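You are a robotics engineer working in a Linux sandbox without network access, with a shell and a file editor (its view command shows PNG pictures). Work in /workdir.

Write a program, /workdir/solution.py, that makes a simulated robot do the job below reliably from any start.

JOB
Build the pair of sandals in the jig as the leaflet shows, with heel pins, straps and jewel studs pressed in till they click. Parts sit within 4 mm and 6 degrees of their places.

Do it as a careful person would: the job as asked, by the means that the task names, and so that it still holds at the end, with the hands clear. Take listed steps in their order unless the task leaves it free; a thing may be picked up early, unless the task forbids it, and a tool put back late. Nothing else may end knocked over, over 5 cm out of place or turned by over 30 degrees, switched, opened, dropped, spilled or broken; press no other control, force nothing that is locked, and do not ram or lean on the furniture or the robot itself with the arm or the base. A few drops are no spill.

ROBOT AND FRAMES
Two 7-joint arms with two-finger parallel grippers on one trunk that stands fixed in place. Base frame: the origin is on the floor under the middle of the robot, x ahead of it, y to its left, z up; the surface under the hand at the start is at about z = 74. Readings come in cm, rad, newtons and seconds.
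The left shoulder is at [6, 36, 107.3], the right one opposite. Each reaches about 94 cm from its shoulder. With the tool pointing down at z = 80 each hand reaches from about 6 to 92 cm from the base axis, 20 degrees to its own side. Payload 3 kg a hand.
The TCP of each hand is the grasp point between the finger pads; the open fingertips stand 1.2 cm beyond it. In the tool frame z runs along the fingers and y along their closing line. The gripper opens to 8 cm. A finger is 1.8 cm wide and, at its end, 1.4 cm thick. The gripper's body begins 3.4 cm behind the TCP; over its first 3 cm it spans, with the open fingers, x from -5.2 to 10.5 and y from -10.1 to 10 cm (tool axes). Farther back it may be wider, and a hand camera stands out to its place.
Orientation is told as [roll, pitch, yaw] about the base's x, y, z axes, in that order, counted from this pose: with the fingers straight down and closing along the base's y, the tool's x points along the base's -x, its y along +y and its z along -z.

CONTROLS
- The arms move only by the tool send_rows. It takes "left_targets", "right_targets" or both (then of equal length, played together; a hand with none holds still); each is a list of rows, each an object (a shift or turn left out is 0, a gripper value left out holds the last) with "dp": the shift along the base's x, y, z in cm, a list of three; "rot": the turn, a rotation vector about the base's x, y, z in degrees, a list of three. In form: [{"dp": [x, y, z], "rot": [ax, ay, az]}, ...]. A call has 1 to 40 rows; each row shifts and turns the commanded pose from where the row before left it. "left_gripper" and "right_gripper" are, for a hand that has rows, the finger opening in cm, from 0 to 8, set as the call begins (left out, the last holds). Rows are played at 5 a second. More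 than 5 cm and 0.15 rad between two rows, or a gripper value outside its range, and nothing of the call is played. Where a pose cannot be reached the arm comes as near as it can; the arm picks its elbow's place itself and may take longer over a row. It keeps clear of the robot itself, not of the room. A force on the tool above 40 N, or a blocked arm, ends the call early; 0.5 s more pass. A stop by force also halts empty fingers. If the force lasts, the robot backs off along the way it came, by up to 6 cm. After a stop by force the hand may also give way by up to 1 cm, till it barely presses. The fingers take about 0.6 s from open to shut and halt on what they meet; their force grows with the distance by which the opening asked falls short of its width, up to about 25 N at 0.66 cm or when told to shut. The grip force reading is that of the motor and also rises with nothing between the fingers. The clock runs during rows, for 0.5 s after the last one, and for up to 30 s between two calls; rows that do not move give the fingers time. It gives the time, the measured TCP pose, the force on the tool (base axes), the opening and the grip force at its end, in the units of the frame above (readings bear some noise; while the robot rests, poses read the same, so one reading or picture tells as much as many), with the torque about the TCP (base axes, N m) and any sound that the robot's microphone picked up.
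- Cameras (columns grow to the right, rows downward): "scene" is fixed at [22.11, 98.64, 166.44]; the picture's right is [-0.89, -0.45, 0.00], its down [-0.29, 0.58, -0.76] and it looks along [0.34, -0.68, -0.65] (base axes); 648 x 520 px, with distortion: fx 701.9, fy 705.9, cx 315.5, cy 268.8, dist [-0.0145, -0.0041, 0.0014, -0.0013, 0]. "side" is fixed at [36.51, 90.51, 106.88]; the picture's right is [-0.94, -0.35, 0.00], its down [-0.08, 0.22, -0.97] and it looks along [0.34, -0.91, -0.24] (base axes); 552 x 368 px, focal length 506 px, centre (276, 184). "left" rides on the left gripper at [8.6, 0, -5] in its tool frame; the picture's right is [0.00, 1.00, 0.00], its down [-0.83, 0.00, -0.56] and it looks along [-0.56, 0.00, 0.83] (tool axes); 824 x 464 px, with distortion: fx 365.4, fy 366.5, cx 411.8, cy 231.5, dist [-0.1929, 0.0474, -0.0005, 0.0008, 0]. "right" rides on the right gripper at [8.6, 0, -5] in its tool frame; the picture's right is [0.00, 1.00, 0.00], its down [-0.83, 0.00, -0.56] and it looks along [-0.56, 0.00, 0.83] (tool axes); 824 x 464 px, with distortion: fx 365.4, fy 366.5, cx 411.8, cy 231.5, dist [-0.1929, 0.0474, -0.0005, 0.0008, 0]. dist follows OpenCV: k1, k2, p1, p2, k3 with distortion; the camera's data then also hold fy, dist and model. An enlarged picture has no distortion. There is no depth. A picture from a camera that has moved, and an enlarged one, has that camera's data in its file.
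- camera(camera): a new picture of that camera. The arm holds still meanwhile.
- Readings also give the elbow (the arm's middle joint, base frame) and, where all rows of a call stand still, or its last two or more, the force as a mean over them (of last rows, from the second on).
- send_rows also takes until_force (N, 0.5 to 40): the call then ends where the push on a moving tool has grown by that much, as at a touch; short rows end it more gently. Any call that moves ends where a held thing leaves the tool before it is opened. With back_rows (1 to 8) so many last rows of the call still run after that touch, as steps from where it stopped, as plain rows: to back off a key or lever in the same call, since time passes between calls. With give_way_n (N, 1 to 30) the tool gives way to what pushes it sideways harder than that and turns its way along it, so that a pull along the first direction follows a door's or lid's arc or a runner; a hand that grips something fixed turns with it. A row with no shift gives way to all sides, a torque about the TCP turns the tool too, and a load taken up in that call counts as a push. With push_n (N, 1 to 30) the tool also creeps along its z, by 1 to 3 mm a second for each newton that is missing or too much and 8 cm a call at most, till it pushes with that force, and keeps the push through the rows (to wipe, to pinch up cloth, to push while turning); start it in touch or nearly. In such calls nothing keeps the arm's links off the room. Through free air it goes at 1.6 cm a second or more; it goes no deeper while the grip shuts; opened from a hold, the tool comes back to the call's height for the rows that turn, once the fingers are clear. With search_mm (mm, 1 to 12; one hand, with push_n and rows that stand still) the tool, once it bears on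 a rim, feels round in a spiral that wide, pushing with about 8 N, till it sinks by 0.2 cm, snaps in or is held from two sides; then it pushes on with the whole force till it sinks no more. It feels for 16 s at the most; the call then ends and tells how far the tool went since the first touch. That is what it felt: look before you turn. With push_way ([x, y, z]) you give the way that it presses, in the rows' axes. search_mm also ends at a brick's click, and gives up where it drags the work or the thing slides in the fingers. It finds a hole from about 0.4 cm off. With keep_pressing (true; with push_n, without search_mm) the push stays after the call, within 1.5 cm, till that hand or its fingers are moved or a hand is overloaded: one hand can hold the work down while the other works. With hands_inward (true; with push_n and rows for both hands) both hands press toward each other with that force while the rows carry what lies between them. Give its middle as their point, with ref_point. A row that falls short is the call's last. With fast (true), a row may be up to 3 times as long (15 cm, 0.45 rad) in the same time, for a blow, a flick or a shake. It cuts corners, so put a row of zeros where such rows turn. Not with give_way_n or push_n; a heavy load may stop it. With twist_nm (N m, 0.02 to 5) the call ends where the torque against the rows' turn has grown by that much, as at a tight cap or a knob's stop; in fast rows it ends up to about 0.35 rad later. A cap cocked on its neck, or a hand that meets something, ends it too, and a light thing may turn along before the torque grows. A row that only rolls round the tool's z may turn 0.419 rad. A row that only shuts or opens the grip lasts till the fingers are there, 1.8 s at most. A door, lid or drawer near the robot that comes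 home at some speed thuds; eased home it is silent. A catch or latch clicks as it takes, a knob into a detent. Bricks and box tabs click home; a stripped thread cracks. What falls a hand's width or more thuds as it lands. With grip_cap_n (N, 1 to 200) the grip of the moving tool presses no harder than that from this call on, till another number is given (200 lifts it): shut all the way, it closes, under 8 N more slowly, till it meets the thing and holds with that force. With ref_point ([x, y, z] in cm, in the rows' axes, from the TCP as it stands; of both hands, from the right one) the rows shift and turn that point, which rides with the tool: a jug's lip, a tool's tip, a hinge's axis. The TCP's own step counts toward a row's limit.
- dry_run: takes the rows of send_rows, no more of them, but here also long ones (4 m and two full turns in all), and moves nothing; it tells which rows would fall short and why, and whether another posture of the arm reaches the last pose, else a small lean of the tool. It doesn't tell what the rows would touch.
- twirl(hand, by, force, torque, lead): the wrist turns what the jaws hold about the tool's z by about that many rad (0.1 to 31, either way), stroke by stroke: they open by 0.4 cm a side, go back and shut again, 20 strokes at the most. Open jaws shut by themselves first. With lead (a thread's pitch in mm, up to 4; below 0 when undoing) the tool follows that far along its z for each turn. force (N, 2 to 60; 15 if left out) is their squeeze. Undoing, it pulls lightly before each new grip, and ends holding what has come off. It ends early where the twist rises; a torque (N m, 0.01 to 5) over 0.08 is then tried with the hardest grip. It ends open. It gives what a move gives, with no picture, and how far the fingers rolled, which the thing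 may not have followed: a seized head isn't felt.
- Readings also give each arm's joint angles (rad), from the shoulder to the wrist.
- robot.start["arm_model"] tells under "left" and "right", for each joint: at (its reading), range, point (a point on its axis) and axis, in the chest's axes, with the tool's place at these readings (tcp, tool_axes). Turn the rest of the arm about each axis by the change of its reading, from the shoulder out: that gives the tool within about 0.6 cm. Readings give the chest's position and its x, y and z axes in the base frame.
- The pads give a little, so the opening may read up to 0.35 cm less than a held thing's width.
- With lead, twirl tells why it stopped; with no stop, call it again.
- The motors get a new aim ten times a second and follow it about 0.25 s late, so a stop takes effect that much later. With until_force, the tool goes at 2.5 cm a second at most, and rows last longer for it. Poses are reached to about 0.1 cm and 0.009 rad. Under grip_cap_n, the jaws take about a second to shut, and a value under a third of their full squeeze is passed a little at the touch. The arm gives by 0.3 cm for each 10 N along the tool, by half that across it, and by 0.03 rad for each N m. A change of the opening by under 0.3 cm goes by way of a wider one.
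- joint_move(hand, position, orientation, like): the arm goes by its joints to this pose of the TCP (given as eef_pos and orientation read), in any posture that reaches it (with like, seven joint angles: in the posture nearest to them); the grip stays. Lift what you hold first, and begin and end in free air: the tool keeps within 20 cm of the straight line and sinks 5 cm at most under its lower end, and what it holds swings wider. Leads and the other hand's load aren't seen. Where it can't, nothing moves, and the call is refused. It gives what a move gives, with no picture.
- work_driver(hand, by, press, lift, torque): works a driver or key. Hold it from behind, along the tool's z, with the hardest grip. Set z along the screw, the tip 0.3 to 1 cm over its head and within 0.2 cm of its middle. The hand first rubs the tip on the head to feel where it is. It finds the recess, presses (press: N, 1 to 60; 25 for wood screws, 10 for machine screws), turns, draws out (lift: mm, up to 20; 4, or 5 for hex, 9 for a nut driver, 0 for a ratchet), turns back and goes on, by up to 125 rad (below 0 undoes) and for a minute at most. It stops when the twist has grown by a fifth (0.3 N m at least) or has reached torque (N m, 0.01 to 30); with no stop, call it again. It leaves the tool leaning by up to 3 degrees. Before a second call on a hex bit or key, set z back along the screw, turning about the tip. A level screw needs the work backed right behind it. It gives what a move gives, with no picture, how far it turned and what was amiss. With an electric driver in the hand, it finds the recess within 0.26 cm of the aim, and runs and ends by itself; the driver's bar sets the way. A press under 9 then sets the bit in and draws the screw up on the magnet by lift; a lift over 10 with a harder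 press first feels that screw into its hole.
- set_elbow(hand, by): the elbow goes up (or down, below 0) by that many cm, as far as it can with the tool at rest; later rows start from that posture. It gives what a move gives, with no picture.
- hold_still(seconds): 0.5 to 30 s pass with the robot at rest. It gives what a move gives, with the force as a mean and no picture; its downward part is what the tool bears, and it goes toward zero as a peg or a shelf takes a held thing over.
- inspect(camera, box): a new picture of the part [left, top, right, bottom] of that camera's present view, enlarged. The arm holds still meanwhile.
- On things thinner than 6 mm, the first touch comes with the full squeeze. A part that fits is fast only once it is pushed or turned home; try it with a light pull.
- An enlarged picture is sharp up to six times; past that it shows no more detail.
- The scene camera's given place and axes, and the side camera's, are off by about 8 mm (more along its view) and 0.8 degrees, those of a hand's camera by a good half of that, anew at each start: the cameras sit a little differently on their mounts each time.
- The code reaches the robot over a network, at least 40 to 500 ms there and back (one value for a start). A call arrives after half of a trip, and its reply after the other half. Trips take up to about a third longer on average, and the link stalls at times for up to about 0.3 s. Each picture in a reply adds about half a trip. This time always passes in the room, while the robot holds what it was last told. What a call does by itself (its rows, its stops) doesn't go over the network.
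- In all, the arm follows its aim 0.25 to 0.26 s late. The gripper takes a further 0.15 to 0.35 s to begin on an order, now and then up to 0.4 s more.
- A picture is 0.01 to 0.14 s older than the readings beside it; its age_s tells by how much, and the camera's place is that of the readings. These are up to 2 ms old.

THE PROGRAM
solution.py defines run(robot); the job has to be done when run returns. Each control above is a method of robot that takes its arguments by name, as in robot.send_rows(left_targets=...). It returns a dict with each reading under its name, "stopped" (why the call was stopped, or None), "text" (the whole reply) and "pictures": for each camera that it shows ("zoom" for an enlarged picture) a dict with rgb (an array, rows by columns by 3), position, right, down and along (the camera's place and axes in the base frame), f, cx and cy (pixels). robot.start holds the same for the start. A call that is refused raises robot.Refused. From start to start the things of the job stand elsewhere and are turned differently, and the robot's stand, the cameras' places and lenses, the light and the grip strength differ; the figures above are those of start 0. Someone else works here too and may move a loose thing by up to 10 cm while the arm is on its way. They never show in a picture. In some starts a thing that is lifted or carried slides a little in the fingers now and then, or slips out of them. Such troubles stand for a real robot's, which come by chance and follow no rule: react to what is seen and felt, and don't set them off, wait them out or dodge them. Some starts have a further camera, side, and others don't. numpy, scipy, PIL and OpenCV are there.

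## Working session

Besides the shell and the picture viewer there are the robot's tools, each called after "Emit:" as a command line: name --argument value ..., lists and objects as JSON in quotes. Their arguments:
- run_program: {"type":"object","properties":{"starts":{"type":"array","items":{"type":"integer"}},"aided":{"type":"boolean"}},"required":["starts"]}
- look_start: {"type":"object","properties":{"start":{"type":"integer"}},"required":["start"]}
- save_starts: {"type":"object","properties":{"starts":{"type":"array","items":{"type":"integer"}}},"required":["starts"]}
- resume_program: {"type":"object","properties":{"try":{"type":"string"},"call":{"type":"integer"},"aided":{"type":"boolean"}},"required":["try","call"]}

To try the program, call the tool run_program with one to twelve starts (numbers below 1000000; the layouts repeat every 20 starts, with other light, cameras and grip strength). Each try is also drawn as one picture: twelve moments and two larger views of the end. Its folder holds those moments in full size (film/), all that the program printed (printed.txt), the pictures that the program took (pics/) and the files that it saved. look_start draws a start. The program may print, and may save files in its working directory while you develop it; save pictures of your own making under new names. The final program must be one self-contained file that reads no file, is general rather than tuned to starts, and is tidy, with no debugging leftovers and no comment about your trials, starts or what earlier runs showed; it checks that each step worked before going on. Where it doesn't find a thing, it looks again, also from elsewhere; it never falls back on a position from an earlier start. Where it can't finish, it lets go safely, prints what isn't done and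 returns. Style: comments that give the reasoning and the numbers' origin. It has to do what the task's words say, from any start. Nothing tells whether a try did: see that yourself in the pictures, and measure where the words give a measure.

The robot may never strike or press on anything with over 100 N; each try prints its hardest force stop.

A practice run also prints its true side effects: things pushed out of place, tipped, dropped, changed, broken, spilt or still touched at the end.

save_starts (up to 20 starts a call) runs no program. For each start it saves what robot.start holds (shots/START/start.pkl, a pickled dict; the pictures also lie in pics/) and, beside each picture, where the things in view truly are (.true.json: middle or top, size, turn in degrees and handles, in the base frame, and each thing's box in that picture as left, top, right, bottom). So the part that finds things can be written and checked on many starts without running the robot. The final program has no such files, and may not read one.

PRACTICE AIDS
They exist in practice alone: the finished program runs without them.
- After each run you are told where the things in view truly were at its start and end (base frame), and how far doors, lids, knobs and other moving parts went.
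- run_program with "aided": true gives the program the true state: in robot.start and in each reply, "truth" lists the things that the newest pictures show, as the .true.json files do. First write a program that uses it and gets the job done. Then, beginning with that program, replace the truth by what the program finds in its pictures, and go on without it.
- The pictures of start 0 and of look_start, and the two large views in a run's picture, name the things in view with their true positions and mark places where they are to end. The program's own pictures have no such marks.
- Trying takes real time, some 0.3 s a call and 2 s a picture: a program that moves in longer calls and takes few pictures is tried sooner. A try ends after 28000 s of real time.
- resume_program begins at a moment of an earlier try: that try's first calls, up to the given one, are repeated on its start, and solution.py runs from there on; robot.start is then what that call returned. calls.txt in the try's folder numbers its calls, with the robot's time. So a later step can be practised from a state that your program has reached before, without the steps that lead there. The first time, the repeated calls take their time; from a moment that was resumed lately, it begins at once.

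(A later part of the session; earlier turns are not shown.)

```bash
cd /workdir; cat src/c_vision.py
```

```text
# ---------------------------------------------------------------- pictures

def colour_tables():
    """For each colour its chance, 0 to 255, over a grid of 64 x 64 x 64 tints."""
    tints = np.indices((64, 64, 64), np.float32).reshape(3, -1).T * TINT_STEP + TINT_LOW
    odds = {name: np.exp(-0.5 * (((tints - mean) / spread) ** 2).sum(axis=1)) / np.prod(spread)
            for name, (mean, spread) in COLOURS.items()}
    total = sum(odds.values()) + 2      # the 2 is a floor for colours of no class
    return {name: np.uint8(255 * value / total) for name, value in odds.items()}


TINT_LOW, TINT_STEP = np.float32([-0.7, -0.5, 2.6]), np.float32([0.021, 0.024, 0.05])
CHANCES = colour_tables()


class View:
    """A pinhole picture and where it was taken from."""

    def __init__(self, picture, hand=None, mount=np.eye(4), cast=np.zeros(3)):
        self.hand, self.cast = hand, cast
        self.f, self.cx, self.cy = picture["f"], picture["cx"], picture["cy"]
        self.rgb = picture["rgb"]
        self.valid = np.ones(self.rgb.shape[:2], np.uint8)
        if "dist" in picture:
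            self.straighten(picture)
        u, _, vt = np.linalg.svd(np.array([picture["right"], picture["down"], picture["along"]]).T)
        self.told = pose(picture["position"], u @ vt)
        self.pose = self.told @ mount
        self.screens = np.zeros((0, 3, 3))      # triangles, in the camera's frame, that block its sight
        self.levels, self.coats, self.votes = {}, {}, None

    def straighten(self, picture):
        """Takes the lens's distortion out; the picture grows so as to keep its corners."""
        height, width = self.rgb.shape[:2]
        size = (int(width * 1.25), int(height * 1.2))
        old = np.array([[self.f, 0, self.cx], [0, picture["fy"], self.cy], [0, 0, 1]])
        self.cx, self.cy = size[0] / 2, size[1] / 2
        new = np.array([[self.f, 0, self.cx], [0, self.f, self.cy], [0, 0, 1]])
        maps = cv2.initUndistortRectifyMap(old, np.array(picture["dist"]), None, new, size, cv2.CV_32FC1)
        self.rgb = cv2.remap(self.rgb, *maps, cv2.INTER_CUBIC, borderMode=cv2.BORDER_REPLICATE)
        self.valid = cv2.erode(cv2.remap(self.valid, *maps, cv2.INTER_NEAREST), np.ones((5, 5)))

    def local(self, points):
        return (points - self.pose[:3, 3]) @ self.pose[:3, :3]

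    def pixels(self, local):
        return local[..., :2] / np.maximum(local[..., 2:], 0.5) * self.f + [self.cx, self.cy]

    def project(self, points):
        return self.pixels(self.local(points))

    def rays(self, pixels):
        pixels = np.asarray(pixels, float)
        flat = (pixels - [self.cx, self.cy]) / self.f
        return unit(np.concatenate([flat, np.ones_like(flat[..., :1])], axis=-1) @ self.pose[:3, :3].T)

    def look_up(self, image, pixels, outside=0):
        """Values of a one-channel image of this picture's size at these pixels."""
        column, row = np.rint(pixels[..., 0]).astype(int), np.rint(pixels[..., 1]).astype(int)
        inside = (column >= 0) & (column < image.shape[1]) & (row >= 0) & (row < image.shape[0])
        return np.where(inside, image[row * inside, column * inside], outside)

    def shows(self, points):
        local = self.local(np.asarray(points))
        return (local[..., 2] > 2) & (self.look_up(self.valid, self.pixels(local)) > 0)

    def tints(self):
        """Each pixel's two colour ratios and brightness, with the camera's cast taken out."""
        r, g, b = np.log(cv2.GaussianBlur(self.rgb, (0, 0), 0.8) + np.float32(8)).transpose(2, 0, 1)
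        return np.stack([r - g, g - b, (r + g + b) / 3], axis=-1) - np.float32(self.cast)

    def off_colour(self):
        """By how much the wood and the green table differ from their usual tints."""
        some = self.tints()[::4, ::4][self.valid[::4, ::4] > 0]
        off = np.vstack([some - COLOURS[name][0] for name in ("wood", "green")] + [np.zeros(3)])
        return np.median(off[(np.abs(off[:, :2]) < 0.12).all(axis=1)], axis=0)

    def coat(self, paint):
        """For each pixel the chance, 0 to 255, that it has one of these colours."""
        if not self.coats:
            bins = np.clip((self.tints() - TINT_LOW) / TINT_STEP + 0.5, 0, 63).astype(np.int32) @ np.int32([4096, 64, 1])
            self.coats.update({(name,): table[bins] for name, table in CHANCES.items()})
        if paint not in self.coats:
            self.coats[paint] = sum(self.coats[name, ] for name in paint)
        return self.coats[paint]

    def steps(self, scale, within):
        """For each pixel, 0 to 1, whether a sharp step in colour lies near. scale is in pixels to a cm."""
        blur = max(0.6, 0.04 * scale)
        colours = np.log(cv2.GaussianBlur(self.rgb, (0, 0), blur) + np.float32(20))
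        slope = np.hypot(cv2.Sobel(colours, -1, 1, 0), cv2.Sobel(colours, -1, 0, 1)).max(axis=2) * blur
        size = int(within * scale / 2) * 2 + 1
        return cv2.dilate(np.clip(slope / 0.25 - 0.5, 0, 1), np.ones((size, size)))

    def cover(self, groups, margin):
        """The pixels in or near the convex outline of one of these groups of points."""
        mask = np.zeros_like(self.valid)
        for points in groups:
            outline = cv2.convexHull(np.rint(self.project(points)).astype(np.int32))
            if self.local(points)[:, 2].min() > 0.5:
                cv2.polylines(cv2.fillConvexPoly(mask, outline, 1), [outline], True, 1, margin)
        return mask > 0

    def profiles(self, pixels, step):
        """Log colour at these pixels, smoothed to suit samples that lie step pixels apart.

        The logarithm gives an edge on a black part about the weight of one on a white part.
        """
        level = int(np.clip(np.floor(np.log2(max(step, 1)) + 0.3), 0, 4))
        if level not in self.levels:
            image = self.rgb
            for _ in range(level):
                image = cv2.pyrDown(image)
            self.levels[level] = image if level else cv2.GaussianBlur(image, (0, 0), 0.6)
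        colours = cv2.remap(self.levels[level], np.float32(pixels / 2 ** level), None, cv2.INTER_LINEAR,
                            borderMode=cv2.BORDER_REPLICATE)
        return np.log(colours + np.float32(20))

    def depths(self, triangles):
        """Depth of the nearest of these triangles and the screens, for every third pixel."""
        nearness = np.full(self.valid[::3, ::3].shape, 1e-3, np.float32)
        corners = np.concatenate([self.local(triangles), self.screens])
        rows, columns = np.indices(nearness.shape, np.float32) * 3
        for triangle in corners[(corners[..., 2].max(axis=1) > 1) & (np.linalg.det(corners) < -1e-6)]:
            outline = []        # what lies more than 1 cm before the camera
            for a, b in zip(triangle, np.roll(triangle, -1, axis=0)):
                outline += [a] * bool(a[2] > 1)
                if (a[2] > 1) != (b[2] > 1):
                    outline.append(a + (b - a) * (1 - a[2]) / (b[2] - a[2]))
            spots = np.rint(self.pixels(np.array(outline)) / 3).astype(np.int32)
            low, high = np.maximum(spots.min(axis=0), 0), np.maximum(spots.max(axis=0) + 1, 0)
            window = np.s_[low[1]:high[1], low[0]:high[0]]
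            if nearness[window].size:
                inside = cv2.fillConvexPoly(np.zeros(nearness[window].shape, np.uint8), spots - low, 1)
                a, b, c = np.linalg.solve(triangle, np.ones(3))
                plane = (a * (columns[window] - self.cx) + b * (rows[window] - self.cy)) / self.f + c
                nearness[window] = np.maximum(nearness[window], np.minimum(plane, 1 / max(triangle[:, 2].min(), 1)) * inside)
        return 1 / nearness

    def hides(self, points, triangles):
        """Which of the points lie behind one of the triangles or of this view's screens."""
        local = self.local(points)
        corners = np.concatenate([self.local(triangles), self.screens])
        corners = corners[(corners[..., 2].max(axis=1) > 1) & (np.linalg.det(corners) < -1e-9)]
        flat, spots = corners[..., :2] / np.maximum(corners[..., 2:], 1e-3), local[:, :2] / local[:, 2:]
        low, high = flat.min(axis=1), flat.max(axis=1)
        near = (high > spots.min(axis=0)).all(axis=1) & (low < spots.max(axis=0)).all(axis=1)
        corners, low, high = corners[near], low[near], high[near]
        i, j = np.nonzero((spots[:, :1] > low[:, 0]) & (spots[:, :1] < high[:, 0])
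                          & (spots[:, 1:] > low[:, 1]) & (spots[:, 1:] < high[:, 1]))
        # The point as a mix of the three corners: all shares positive and over 1 in sum is behind.
        shares = np.einsum("nk,nkc->nc", local[i], np.linalg.inv(corners)[j])
        behind = (shares.min(axis=1) > 0) & (shares.sum(axis=1) > 1 + 0.05 / local[i, 2])
        return np.bincount(i[behind], minlength=len(points)) > 0


class Edges:
    """The edge samples of a shape that one view should show, and where it does show them."""

    def __init__(self, view, shape, at, blockers=(), most=320):
        self.view, self.shape = view, shape
        sight = apply(inverse(at), view.pose[:3, 3]) - shape.edge
        front1, front2 = dots(sight, shape.normal1) > 0, dots(sight, shape.normal2) > 0
        wanted = (front1 != front2) | (front1 & shape.sharp)
        wanted &= np.abs(dots(unit(sight), shape.tangent)) < 0.93
        index = np.nonzero(wanted & view.shows(apply(at, shape.edge)))[0]
        self.wanted = shape.length[wanted].sum()
        if len(index):
            lift = np.where(shape.mark[index], 0.25, 0.03)      # a hole's rim may lie down in a groove
            proud = shape.edge[index] + lift[:, None] * unit(shape.normal1[index] + shape.normal2[index])
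            index = index[~view.hides(apply(at, proud), np.concatenate([apply(at, shape.triangles), *blockers]))]
        self.seen = shape.length[index].sum()
        self.index = index[::max(1, int(np.ceil(len(index) / most)))]
        self.contour = (front1 != front2)[self.index]
        self.outline = self.contour | shape.mark[self.index]
        # Across a contour, the way out of the shape lies between its two faces' normals.
        self.outward = (shape.normal1 + shape.normal2)[self.index]

    def search(self, at, reach):
        """Looks up to reach cm to both sides of each sample for the step in colour that is its edge."""
        view, steps = self.view, 8
        local = view.local(apply(at, self.shape.edge[self.index]))
        tangent = self.shape.tangent[self.index] @ at[:3, :3].T @ view.pose[:3, :3]
        pixels = view.pixels(local)
        along = unit(view.pixels(local + 0.01 * tangent) - pixels)
        across = along[:, ::-1] * [1, -1]
        outward = view.pixels(local + 0.01 * self.outward @ at[:3, :3].T @ view.pose[:3, :3]) - pixels
        across *= np.where(dots(across, outward) < 0, -1, 1)[:, None]
        self.scale = view.f / np.median(local[:, 2])            # pixels to a cm
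        step = max(0.8, reach * self.scale / steps)
        offsets = np.arange(-steps - 2, steps + 3) * step
        beside = min(1.5 * step + 1, 0.12 * self.scale)
        line = pixels[:, None] + offsets[:, None] * across[:, None]
        colours = sum(view.profiles(line + way * beside * along[:, None], step) for way in (-1, 0, 1)) / 3
        slope = np.sqrt((colours[:, 2:] - colours[:, :-2]) ** 2 @ np.ones(3))
        before, middle, after = slope[:, :-2], slope[:, 1:-1], slope[:, 2:]
        peak = (middle >= before) & (middle > after) & (middle > 0.035)
        nearness = np.exp(-0.5 * (np.arange(-steps, steps + 1) / (0.6 * steps)) ** 2)
        fitting = np.ones(middle.shape)
        if self.shape.paint and reach > 0.12:
            # In a wide search, favour a step that has the shape's own colour on its inner side only.
            gap = max(step, 2.0)
            inner, outer = (view.look_up(view.coat(self.shape.paint), pixels[:, None] + (
                offsets[2:-2, None] + way * gap) * across[:, None]) / 255 for way in (-1, 1))
            fitting = np.where(self.contour[:, None], 0.25 + 0.75 * np.maximum(inner - outer, 0), 0.5)
        best = np.argmax(peak * np.minimum(middle, 0.6) ** 0.7 * nearness * fitting, axis=1)
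        rows = np.arange(len(best))
        self.fitting = fitting[rows, best]
        b, m, a = before[rows, best], middle[rows, best], after[rows, best]
        offset = (best - steps + 0.5 * (b - a) / np.minimum(b - 2 * m + a, -1e-6) * peak[rows, best]) * step
        self.strength = m * peak[rows, best]
        # Each find is kept as the plane through the camera and the edge, in the camera's frame.
        found = (pixels + offset[:, None] * across - [view.cx, view.cy]) / view.f
        self.planes = unit(np.cross(np.c_[found, np.ones(len(found))], np.c_[along, np.zeros(len(found))]))

    def errors(self, at):
        """Sample points, the normals of their planes, and their distances from these planes."""
        points = apply(at, self.shape.edge[self.index])
        normals = self.planes @ self.view.pose[:3, :3].T
        return points, normals, dots(points - self.view.pose[:3, 3], normals)

    def weights(self, errors, reach, ease=1):
        """Weak steps count less, and so do finds that disagree with the rest (Cauchy weights).

        A crease inside the outline is trusted only in a narrow search: in a wide one it is drawn to
        the stronger outline beside it. Neighbouring samples err alike, so a view counts as 40 at most.
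        """
        spread = max(0.22 * reach, 0.6 / self.scale)
        trust = np.minimum(self.strength / 0.15, 1) * np.where(self.outline, 1, 0.15 if reach > 0.12 else 0.6)
        trust = trust * self.fitting * min(1, 40 / len(errors))
        return trust / (1 + (errors / spread / ease) ** 2) ** 2 / (spread + 0.01) ** 2

    def found(self, at):
        """The share of the outline that the picture shows within 0.04 cm, or 1.2 pixels."""
        close = np.abs(self.errors(at)[2]) < max(0.04, 1.2 / self.scale)
        return np.average(close * np.minimum(self.strength / 0.1, 1), weights=np.where(self.outline, 1, 0.2))


def twist_between(a, b, about):
    """The twist about a point that takes pose a to pose b."""
    return np.r_[apply(b @ inverse(a), about) - about, turn_between(a, b)]


def slack(shift, degrees, axes=np.eye(3)):
    """Inverse covariance of a pose that is known to within so many cm and degrees, in these axes."""
    both = np.kron(np.eye(2), axes)
    return both @ np.diag(1 / np.r_[np.ones(3) * shift, np.radians(np.ones(3) * degrees)] ** 2) @ both.T


def fit(shape, at, views, reaches, known=slack(1.5, 20), blockers=(), about=None):
    """Moves a shape till its edges lie on those in the views, with ever narrower searches.

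    Returns the pose, the share of its visible outline that was found, and the share that was visible.
    """
    start, finds = at, []
    about = apply(at, shape.centre) if about is None else about
    for number, reach in enumerate(reaches):
        if number % 2 == 0:
            finds = [Edges(view, shape, at, blockers) for view in views]
            finds = [e for e in finds if len(e.index) > 8]
        for edges in finds:
            edges.search(at, reach)
        for ease in (4, 2, 1.3, 1):
            normal, pull = known.copy(), known @ twist_between(start, at, about)
            for edges in finds:
                points, planes, errors = edges.errors(at)
                slopes = np.c_[planes, np.cross(points - about, planes)]
                weighted = slopes * edges.weights(errors, reach, ease)[:, None]
                normal += weighted.T @ slopes
                pull += weighted.T @ errors
            at = twisted(at, -np.linalg.solve(normal, pull), about)
    if not finds:
        return start, 0.0, 0.0
    seen = [e.seen for e in finds]
    return at, np.average([e.found(at) for e in finds], weights=seen), max(e.seen / e.wanted for e in finds)


# ---------------------------------------------------------------- the bench and the cameras' mounts

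def find_bench(views, table):
    """Rough pose of the bench: the place and turn at which its plan best matches wood and green."""
    cell = 0.5
    x, y = np.meshgrid(np.arange(15, 115, cell), np.arange(-80, 80, cell), indexing="ij")
    ground = np.stack([x, y, np.full_like(x, table + 0.4)], axis=-1)
    votes = np.zeros(x.shape, np.float32)
    for view in views:
        r, g, b = np.log(cv2.blur(view.rgb, (3, 3)) + np.float32(10)).transpose(2, 0, 1)
        wooden = ((r > g + 0.06) & (g > b + 0.22)).astype(np.float32) - (g > r + 0.1)
        votes += view.look_up(wooden, view.project(ground)) * view.shows(ground)
    size, centre = 200, np.array([14.0, 0])
    plan = np.zeros((size, size), np.float32)
    for solid, value in [(box(-8, 32, -40, 40, 0, 1), -1)] + [(s, 1) for s in WOOD]:
        corners = (solid[0, :, :2] - centre) / cell + size / 2
        cv2.fillPoly(plan, [np.rint(corners[:, ::-1]).astype(np.int32)], value)
    best = (-np.inf, None)
    for degrees in np.arange(-40, 41, 2.0):
        turned = cv2.warpAffine(plan, cv2.getRotationMatrix2D((size / 2, size / 2), degrees, 1), (size, size))
        match = cv2.filter2D(np.clip(votes, -1, 1), -1, turned, borderType=cv2.BORDER_CONSTANT)
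        spot = np.unravel_index(match.argmax(), match.shape)
        if match[spot] > best[0]:
            rotation = turn(Z, degrees)
            best = (match[spot], pose([x[spot], y[spot], table] - rotation[:, :2] @ centre, rotation))
    return best[1]


def calibrate(views, bench, mount):
    """The bench's pose in one arm's readings, and how that arm's camera really sits on its mount.

    The bench gives the camera's aim; the open fingers, which are close by, give its place on the hand.
    """
    fingers = Shape(finger_solids(8), step=0.1)
    start, about = bench, apply(bench, BENCH.centre)
    known = np.zeros((12, 12))
    known[:6, :6], known[6:, 6:] = slack((2, 2, 0.5), (0.3, 0.3, 3)), slack(0.6, 0.6)
    for reach in (1.6, 1.2, 0.8, 0.5, 0.3, 0.2, 0.12):
        finds = []
        for view in views:
            tool = view.told @ inverse(CAMERA)
            view.pose = view.told @ mount
            view.screens = np.zeros((0, 3, 3))
            finds.append((Edges(view, fingers, tool), tool, min(reach, 0.6)))
            view.screens = view.local(apply(tool, fingers.triangles))
            finds.append((Edges(view, BENCH, bench, most=500), None, reach))
        finds = [f for f in finds if len(f[0].index) > 8]
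        for edges, tool, width in finds:
            edges.search(bench if tool is None else tool, width)
        for ease in (4, 2, 1.3, 1):
            off = np.r_[twist_between(start, bench, about), mount[:3, 3], turn_between(np.eye(4), mount)]
            normal, pull = known.copy(), known @ off
            for edges, tool, width in finds:
                points, planes, errors = edges.errors(bench if tool is None else tool)
                slopes = np.c_[np.c_[planes, np.cross(points - about, planes)] * (tool is None),
                               -edges.planes, -np.cross(edges.view.local(points), edges.planes)]
                weighted = slopes * edges.weights(errors, width, ease)[:, None] * (4 if tool is None else 0.3)
                normal += weighted.T @ slopes
                pull += weighted.T @ errors
            step = -np.linalg.solve(normal, pull)
            bench, mount = twisted(bench, step[:6], about), mount @ twisted(np.eye(4), step[6:], np.zeros(3))
            for view in views:
                view.pose = view.told @ mount
    return bench, mount, np.mean([edges.found(bench) for edges, tool, _ in finds if tool is None])
```

```bash
cd /workdir; cat src/g_cell.py src/i_job.py | head -c 29000
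```

```text
# ---------------------------------------------------------------- getting about and looking

# Where the left camera looks for an overview (x, y, heading, slant); the right one mirrors it. Every spot
# that a hand can reach is seen from the front and from a side, with about 13 pixels to a cm.
SURVEY = np.array([(-3, 14, 0, 15), (-3, 38, 0, 15), (15, 38, 0, 18), (12, 14, 0, 18), (24, 14, 0, 25), (33, 31, 0, 33),
                   (30, 27, -70, 30), (10, 4, -90, 30), (6, 32, -90, 24), (6, 36, 90, 24), (32, 33, 60, 30)])
AREA = np.array([(-20, -48), (47, 48)])
TABLE = 74      # its height in the base frame, as the robot's data give it


class Cell:
    """The two arms at the bench: how they get about, and how they find the parts."""

    def __init__(self, robot):
        pictures = robot.start["pictures"]
        base = find_bench([View(pictures[name]) for name in ("left", "right", "scene")], TABLE)
        self.link, self.bench = Link(robot), Bench()
        self.arms = [Arm(self.link, hand, base) for hand in HANDS]
        self.surveys, self.calibrated = 0, False
        self.mishaps = Trouble, robot.Refused, ValueError       # the last where a picture shows too little to fit
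        self.lost = []      # spots near which a part has gone missing

    def other(self, arm):
        return self.arms[arm is self.arms[0]]

    def resting(self, *without):
        return self.bench.others(*without, *(arm.load.part for arm in self.arms if arm.load))

    def loose(self):
        return [part for part in self.resting() if not part.fitted]

    def ground(self, *without):
        return self.bench.bare.bearing(self.resting(*without))

    def go(self, arm, goal, opening=None):
        """Takes a hand to a pose; the other one makes room first if it is idle and in the way."""
        other, ground = self.other(arm), self.ground()
        if not other.load and other.misses(self.parking(other)) > 1:
            path = SIDE[arm.hand] * (goal[1, 3] - other.tool()[1, 3]) > 0 and arm.route(goal, ground, other.tool())
            if not path or not arm.can_follow(path):
                self.park(other)
        path, shift = arm.any_route(goal, ground, other.tool())
        if not path:
            raise Trouble(f"there is no clear way for the {arm.hand} hand")
        arm.move(path, shift, opening)

    def parking(self, arm):
        """Out to the side, before the shoulder and 27 cm above the table."""
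        return pose(apply(inverse(arm.base), (42, 57 * SIDE[arm.hand], 101)), TOOL_DOWN)

    def park(self, arm):
        goal = self.parking(arm)
        if arm.misses(goal) > 1:
            path, shift = arm.any_route(goal, self.ground())
            arm.move(path or [shifted(arm.tool(), 10 * Z - 10 * X), goal], shift or 2)
        if arm.wound_up():
            arm.unwind()

    def rise(self, arm, back=0.0):
        """Takes an empty hand back along its fingers, then up till they can open or shut freely."""
        away, ground = arm.tool() @ pose(-back * Z), self.ground()
        room = min(headroom(ground, away[None], opening, 0.3)[0] for opening in (0, 3, 6, 8))
        if back or room < 1:
            arm.move([away, shifted(away, Z * np.clip(1.5 - room, 1.5, 12))], 1.2)

    def survey(self):
        """Both hands take pictures of the whole bench at once; each survey does so from other stops."""
        views, ground = [], self.ground()
        for arm in self.arms * (self.surveys > 0):
            self.park(arm)
        for x, y, heading, slant in SURVEY + np.array([(0, 0, 0, 0), (-4, 4, 25, 5), (3, 2, -25, -4)])[self.surveys % 3]:
            rows = {}
            for arm in self.arms:
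                goal = viewpoint(np.array([x, y * SIDE[arm.hand], 0]), 28.5, heading * SIDE[arm.hand], slant)
                path = np.isfinite(arm.solve(goal[None], ground)[1][0]) and arm.route(goal, ground)
                if path:
                    rows[arm.hand] = arm.rows(divided(arm.tool(), path, 4.5, 8))
            if rows:
                self.link.play(rows, rest=2, **{hand + "_gripper": 8 for hand in rows})
                views += [arm.look() for arm in self.arms if arm.hand in rows]
        self.surveys += 1
        return views

    def calibrate(self, views):
        """Ties each arm's readings and camera to the bench; each arm has its own small errors.

        The fit finds the bench from about 1 cm off, so it is begun at several places. Where it is right it scores about 0.7.
        """
        for view in views:
            view.pose = view.told
        rough, scores = find_bench(views, TABLE), []
        for arm in self.arms:
            own = [view for view in views if view.hand == arm.hand]
            best = max((calibrate(own, shifted(rough, by), pose()) for by in (0, X, -X, Y, -Y)), key=lambda found: found[2])
            base, mount, score = calibrate(own, *best[:2])
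            arm.base, arm.mount = (base, mount) if score > 0.5 else (rough, pose())
            arm.cast = np.median([view.off_colour() + view.cast for view in own], axis=0)
            scores.append(score)
            for view in own:
                view.pose, view.cast = inverse(arm.base) @ view.pose, arm.cast
        if min(scores) <= 0.5:
            raise Trouble("the jig and the racks aren't where they seemed to be")
        self.bench.find_leaflet(views)
        self.calibrated = True

    def take_vantage(self, arm, points, blockers, eyes, distances, slants, axes=(1, 1, 1)):
        """Takes a camera to where it sees most of some points, and crosswise, in these axes, to how other eyes do."""
        target, other, ground = (points.min(axis=0) + points.max(axis=0)) / 2, self.other(arm), self.ground()
        points = points[::max(1, len(points) // 60)]
        spots = np.array(list(itertools.product(distances, range(-140, 141, 20), slants)))
        tools = np.array([viewpoint(target, *spot) for spot in spots])
        joints, strain = arm.solve(tools, ground)
        free = (headroom(ground, tools, 8, 1.5) > 1.5) & (strain < 1.5) & ((hands_gap(tools, other.tool()) > 2.5) | (not other.load))
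        if free.any():
            cost = 0.2 * strain + 0.06 * np.abs(joints - arm.read("joint angles")).max(axis=1) + 0.3 * spots[:, 0] / distances[0]
            tools, cost, blockers = tools[free], cost[free], np.concatenate(blockers)
            seen = np.array([arm.would_see(tool, points, blockers) for tool in tools])
            sights, fresh = unit((target - (tools @ CAMERA)[:, :3, 3]) * axes), 0.87        # the sine of 60 degrees
            for eye in eyes:
                fresh = np.minimum(fresh, np.linalg.norm(np.cross(sights, unit((target - eye) * axes)), axis=1))
            for tool in tools[np.argsort(cost - seen / max(seen.max(), 0.01) * fresh)[:6]]:
                path = arm.route(tool, ground, other.tool() if other.load else None)
                if path and (not other.load or arm.can_follow(path)):
                    return self.go(arm, tool, 8)
        raise Trouble(f"the {arm.hand} camera can't get a view")

    def look_round(self, points, count, margin, without=(), views=()):
        """Adds enlarged pictures of some points from so many new sides."""
        middle, views = points.mean(axis=0), list(views)
        arm = min(self.arms, key=lambda a: np.linalg.norm(a.tool()[:2, 3] - middle[:2]) - 2 * SIDE[a.hand] * apply(a.base, middle)[1])
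        distance = max(17, 1.7 * np.linalg.norm(points - middle, axis=1).max())
        for _ in range(count):
            self.take_vantage(arm, points + 0.1 * Z, self.bench.blockers(self.resting(*without), middle),
                              [view.pose[:3, 3] for view in views], (distance, distance + 8), (15, 30, 45))
            views.append(arm.look(points, margin))
        return views

    def examine(self, part):
        """Reads a part anew from close by. If it isn't there, it counts as missing."""
        views = self.look_round(part.points(), 2, 2.5, [part])
        reading = self.bench.read_again(part, views, thorough=True)
        if reading.score < CLEAR:
            views = self.look_round(part.points(), 1, 3.5, [part], views)
            reading = self.bench.read_again(part, views, thorough=True)
        part.examined = True
        if reading.score > SEEN:
            part.adopt(reading)
        elif not part.fitted:
            self.bench.parts.remove(part)
            self.bench.phantoms.append(part)
            if not self.search_close(views, part.centre()):
                self.lost.append(part.centre())

    def examine_unclear(self):
        for part in self.resting():
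            if part.score < CLEAR and not part.examined:
                self.examine(part)

    def search_close(self, views, spot):
        """Searches close pictures for the missing parts, and tells whether they showed any."""
        count = len(self.bench.parts)
        reach = 5 + max(SHAPES[name].radius for name in self.bench.missing())
        self.bench.search(views, spot[:2] - reach, spot[:2] + reach)
        return len(self.bench.parts) > count

    def take_stock(self, views, low, high):
        """Strikes out the loose parts that these pictures don't bear out, then finds the missing ones.

        Whatever is unclear gets a look from close by.
        """
        for part in self.loose():
            if (low < part.centre()[:2]).all() and (part.centre()[:2] < high).all():
                reading = self.bench.judge(part.name, part.at, views, self.resting(part), self.ground(part))
                if len(reading.views) > 1 and (reading.score < 0.4 or apart(part.shape, part.at, reading.at) > 0.8):
                    self.bench.parts.remove(part)
        doubts, visited = self.bench.search(views, low, high), []
        self.examine_unclear()
        for doubt in doubts:
            fresh = all(np.linalg.norm(doubt.centre() - spot) > 4 for spot in visited)
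            if doubt.name in self.bench.missing() and fresh and len(visited) < 4 and doubt.score > 0.15:
                visited.append(doubt.centre())
                self.search_close(self.look_round(doubt.points(), 3, 3.5), doubt.centre())

    def find_lost(self):
        """Someone may have moved a part by up to 10 cm, and one that falls mostly rolls no farther."""
        while self.lost:
            spot, count = self.lost.pop(), len(self.bench.missing())
            if count:
                around = np.r_[ring(circle(*spot[:2], 12, 12), 0), ring(circle(*spot[:2], 6, 6), 0)]
                around[:, 2] = np.minimum(self.bench.bare.at(around, 0), 6) + 0.5
                reach = 13 + max(SHAPES[name].radius for name in self.bench.missing())
                self.take_stock(self.look_round(around, 4, 3), spot[:2] - reach, spot[:2] + reach)
                if len(self.bench.missing()) >= count and not self.lost:
                    self.take_stock(self.survey(), *AREA)


# ---------------------------------------------------------------- the order of the work

# N, for 2 s each. A pin rubs with 10 N and clicks at about 20; with the arm's sideways drag, the last press
# stays under the robot's stop at 40 N.
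PRESSES = (8, 15, 15, 22, 22, 28)
MOVES, SETBACKS = 150, 15       # the job needs about 30 moves; it is given up after so many setbacks at one seat


def on_jig(part):
    """Whether a part lies on the jig, or so near that it would be in the way of the fingers."""
    x, y, _ = part.points().T
    return ((x > -5) & (x < 22) & (np.abs(y) < 11)).any()


def distinct(options):
    """The cheapest of these options whose picks differ by more than 0.2 rad."""
    kept = []
    for option in sorted(options, key=lambda option: option[0]):
        pick, picks = option[1].pick, [plan.pick for _, plan, _ in kept]
        if len(kept) < 5 and all(pick.arm is not p.arm or np.linalg.norm(turn_between(pick.tool, p.tool)) > 0.2 for p in picks):
            kept.append(option)
    return kept


class Job(Worker):
    """Fills the seats in the leaflet's order, and makes good what goes wrong on the way."""

    def begin(self):
        views = self.survey()
        self.calibrate(views)
        self.take_stock(views, *AREA)

    def open_seats(self):
        return [seat for seat in self.seats if not seat.part]

    def work(self):
        """Makes one move after another; after a setback it first finds out how things stand."""
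        setbacks = collections.Counter()
        for _ in range(MOVES):
            try:
                if not self.calibrated:
                    self.begin()
                self.put_right()
                if not self.open_seats():
                    return self.look_over()
                self.advance(self.open_seats()[0])
            except self.mishaps as trouble:
                print("Setback:", trouble)
                setbacks[len(self.open_seats())] += 1
                if max(setbacks.values()) == SETBACKS:
                    return
                self.take_note(trouble)

    def take_note(self, trouble):
        """What falls may knock the top part off a stack, and what has shifted takes along what lies on it."""
        if isinstance(trouble, Dropped):
            arm, part = trouble.arm, trouble.arm.load.part
            part.at, part.checks, arm.load = arm.tool() @ arm.load.at, 0, None
            below = [seat for seat in self.seats if seat.is_next() and seat.name == part.name and seat.error(part)[0] < 1]
            if below:       # it may well have fallen into its seat
                part.at = twin(part.shape, below[0].pose(), part.at)
                part.doubt()
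            else:
                self.bench.parts.remove(part)
                self.lost.append(part.centre())
            for side in HANDS:
                self.reopen([seat for seat in self.seats if seat.side == side and seat.part][-1:])
        if isinstance(trouble, Shifted):
            self.reopen([seat for seat in self.seats[self.seats.index(trouble.seat):] if seat.side == trouble.seat.side])

    def reopen(self, seats):
        """Has the parts in these seats looked at again; they count as loose unless a pin holds them together."""
        for seat in seats:
            if seat.part:
                seat.part.doubt()
                if not any(s.part and s.side == seat.side and s.name == "pin" for s in self.seats):
                    seat.part.fitted, seat.part.checks, seat.part = False, 0, None

    def free_hands(self):
        for arm in sorted(self.arms, key=lambda arm: bool(arm.load)):
            if arm.overstretched():
                arm.follow([shifted(arm.tool(), Z * max(20 - arm.tool()[2, 3], 0))], 1, until_force=15)
                arm.unwind(4 * Z - 8 * X)
            if arm.load:
                self.lay_down(arm)
            else:
                self.rise(arm)

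    def put_right(self):
        """Frees the hands, looks at whatever may no longer be where it was, and finishes what stands in a seat."""
        self.free_hands()
        for arm in self.arms:
            if arm.wound_up():
                self.park(arm)
        self.examine_unclear()
        self.find_lost()
        for seat, part in itertools.product(self.seats, self.loose()):
            if seat.is_next() and not part.fitted and seat.takes(part) and part.checks < (5 if seat.name in SNAPS else 2):
                self.finish(seat, part, self.arms[HANDS.index(seat.side)])

    def advance(self, seat):
        """One move toward filling a seat."""
        parts = [part for part in self.loose() if part.name == seat.name]
        if not parts:
            self.bench.phantoms.clear()
            self.take_stock(self.survey(), *AREA)
            if seat.name not in [part.name for part in self.loose()]:
                raise Trouble(f"no {seat.name} is to be seen")
            return
        part = max(parts, key=lambda p: 100 * on_jig(p) + SIDE[seat.side] * p.centre()[1])
        in_the_way = [other for other in self.loose() if other is not part and on_jig(other)]
        if in_the_way:
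            self.move_part(max(in_the_way, key=lambda p: p.points()[:, 2].max()))
        else:
            self.move_part(part, seat)

    def move_part(self, part, seat=None, waiting=()):
        """Takes a part to its seat, or aside if there is none; or first takes away a part that is in its way."""
        if not part.examined and part.name in ("shank", "stud"):     # the overview shows too little of them
            return self.examine(part)
        neighbours = sorted((p for p in self.loose() if p is not part and p not in waiting),
                            key=lambda p: cKDTree(p.points()).query(part.points()[::5])[0].min())[:4]
        for other in neighbours:
            points = part.points()
            if (BARE_TABLE.bearing([other]).at(points, 0) > points[:, 2] + 0.5).mean() > 0.02:
                return self.move_part(other, None, (*waiting, part))
        if len(part.failures) > 2 and not part.laid and self.shove_free(part):
            return
        for draws in ([0], [1, 2, 3, 4]):
            for _, plan, goal in distinct([option for draw in draws for option in self.options(part, seat, draw)]):
                if self.within_reach(plan.pick.arm, plan.pick.tool, plan.put.tool if plan.meeting is None else plan.meeting @ plan.pick.grip):
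                    return self.carry_out(part, plan, goal)
            for without in [[other] for other in neighbours] + [neighbours]:
                if without and self.options(part, seat, draws[0], without):
                    return self.move_part(without[0], None, (*waiting, part))
        if not self.shove_free(part):
            part.doubt()
            raise Trouble(f"the hands can't get at the {part.name}")

    def shove_free(self, part):
        """Shoves a part to where it is easier to pick up, and tells whether there was a way to."""
        for shove in shoves(part, self.ground(part), self.arms)[:8]:
            if self.within_reach(shove.arm, shove.start, shifted(shove.start, shove.travel)):
                part.failures.clear()
                self.shove(part, shove)
                return True
        return False

    def options(self, part, seat, draw, without=()):
        """The ways to move a part: each one's cost, its plan, and the seat at which it ends, if it does.

        How a part will sit in a skewed grip isn't known beforehand, so with one it is only laid aside.
        """
        grips, ground = grips_of(part.name, draw), self.ground(part, *without)
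        picks = grips.holds(part.at, ground, self.arms)
        for key, hold in picks.items():
            repeats = sum(np.abs(hold.grip - grip).max() < 0.5 for grip in part.failures)
            picks[key] = hold._replace(cost=hold.cost + 1.5 * repeats)
        plans, puts = [], {}
        if seat and not draw:
            puts = grips.holds(seat.pose(), ground, self.arms, seat.step.lifts, upright=3)
            plans = [(plan.cost, plan, seat) for plan in grips.plans(picks, puts)]
            if not puts:
                return []
        if min([plan[0] for plan in plans], default=np.inf) > 4:
            for arm in self.arms:
                among = np.array([hold.number for hold in grips.cheapest(picks, arm, 50)], int)
                aside = self.table_holds(part, grips, self.ground(*without), arm, among) if len(among) else {}
                plans += [(plan.cost + 2 + 3 * part.laid, plan, None) for plan in grips.plans(picks, aside)]
                if puts and len(among):
                    plans += [(plan.cost + 2.5, plan, seat) for plan in grips.handovers(picks, puts, arm, self.other(arm), ground)]
        return plans

    def within_reach(self, arm, first, then):
        """Asks the robot whether an arm can go to one pose and on to another; its own choice of posture decides that."""
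        ground = self.ground()
        self.park(self.other(arm))
        there, onward = (arm.any_route(goal, ground, self.other(arm).tool(), start)[0] for start, goal in ((None, first), (first, then)))
        return bool(there and onward) and arm.can_follow(there + onward)

    def carry_out(self, part, plan, seat):
        part.failures.append(plan.pick.grip)        # struck out again if all goes well
        try:
            self.pick(part, plan.pick)
        finally:
            part.doubt()
        if plan.meeting is not None:
            self.pass_on(plan)
        if seat:
            self.insert(seat, plan.put)
            self.inspect_seat(seat, part)
            self.finish(seat, part, plan.put.arm)
        else:
            self.lay_down(plan.put.arm)
        part.failures.pop()

    def finish(self, seat, part, arm):
        """Presses a part that stands in its seat home, if it has yet to click or isn't quite down, and checks it.

        A click between two moves may go unheard, so one that stays silent counts as fast after two full presses.
        """
        part.checks += 1
        part.doubt()
        if not seat.takes(part):
            raise Trouble(f"the {part.name} lies beside its place")
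        if (seat.name in SNAPS and not self.link.clicks) or seat.error(part)[1] > 0.15:
            self.press(arm, seat, part, PRESSES if seat.name in SNAPS else PRESSES[:1])
            self.inspect_seat(seat, part)
        beside, above = seat.error(part)
        if beside > 0.35 or above > 0.2:
            raise Trouble(f"the {part.name} isn't down in its place")
        if seat.name in SNAPS and not self.link.clicks and part.checks < 2:
            raise Trouble(f"the {part.name} didn't click")
        seat.part, part.fitted, part.examined, self.link.clicks = part, True, True, 0
        print("Done:", seat)

    def look_over(self):
        """Measures the parts on top of each sandal once more, against the job's 0.4 cm and 6 degrees."""
        for side in HANDS:
            seats = [seat for seat in self.seats if seat.side == side][-5:]
            views = self.look_round(np.vstack([seat.part.points() for seat in seats]), 2, 1, [seat.part for seat in seats])
            for seat in seats:
                part = seat.part
                blockers = self.bench.blockers(self.resting(part), part.centre())
                at, score, _ = fit(part.shape, part.at, views, NARROWING[1:], slack(0.3, 3), blockers)
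                place = twin(part.shape, seat.nominal, at)
                off = np.linalg.norm(apply(at, part.shape.centre) - apply(place, part.shape.centre))
                if score < 0.4 or off > 0.4 or np.degrees(np.linalg.norm(turn_between(place, at))) > 6:
                    print(f"Not sure: the {seat} looks out of its place")

    def leave(self):
        """Lays down what is still held, takes both hands clear, and tells what isn't done."""
        for step in [self.free_hands] * 2 + [functools.partial(self.park, arm) for arm in self.arms * 2]:
            try:
                step()
            except self.mishaps as trouble:
                print("Setback:", trouble)
                self.take_note(trouble)
        for seat in self.open_seats():
            print("Not done:", seat)


def run(robot):
    job = Job(robot)
    job.work()
    job.leave()
```

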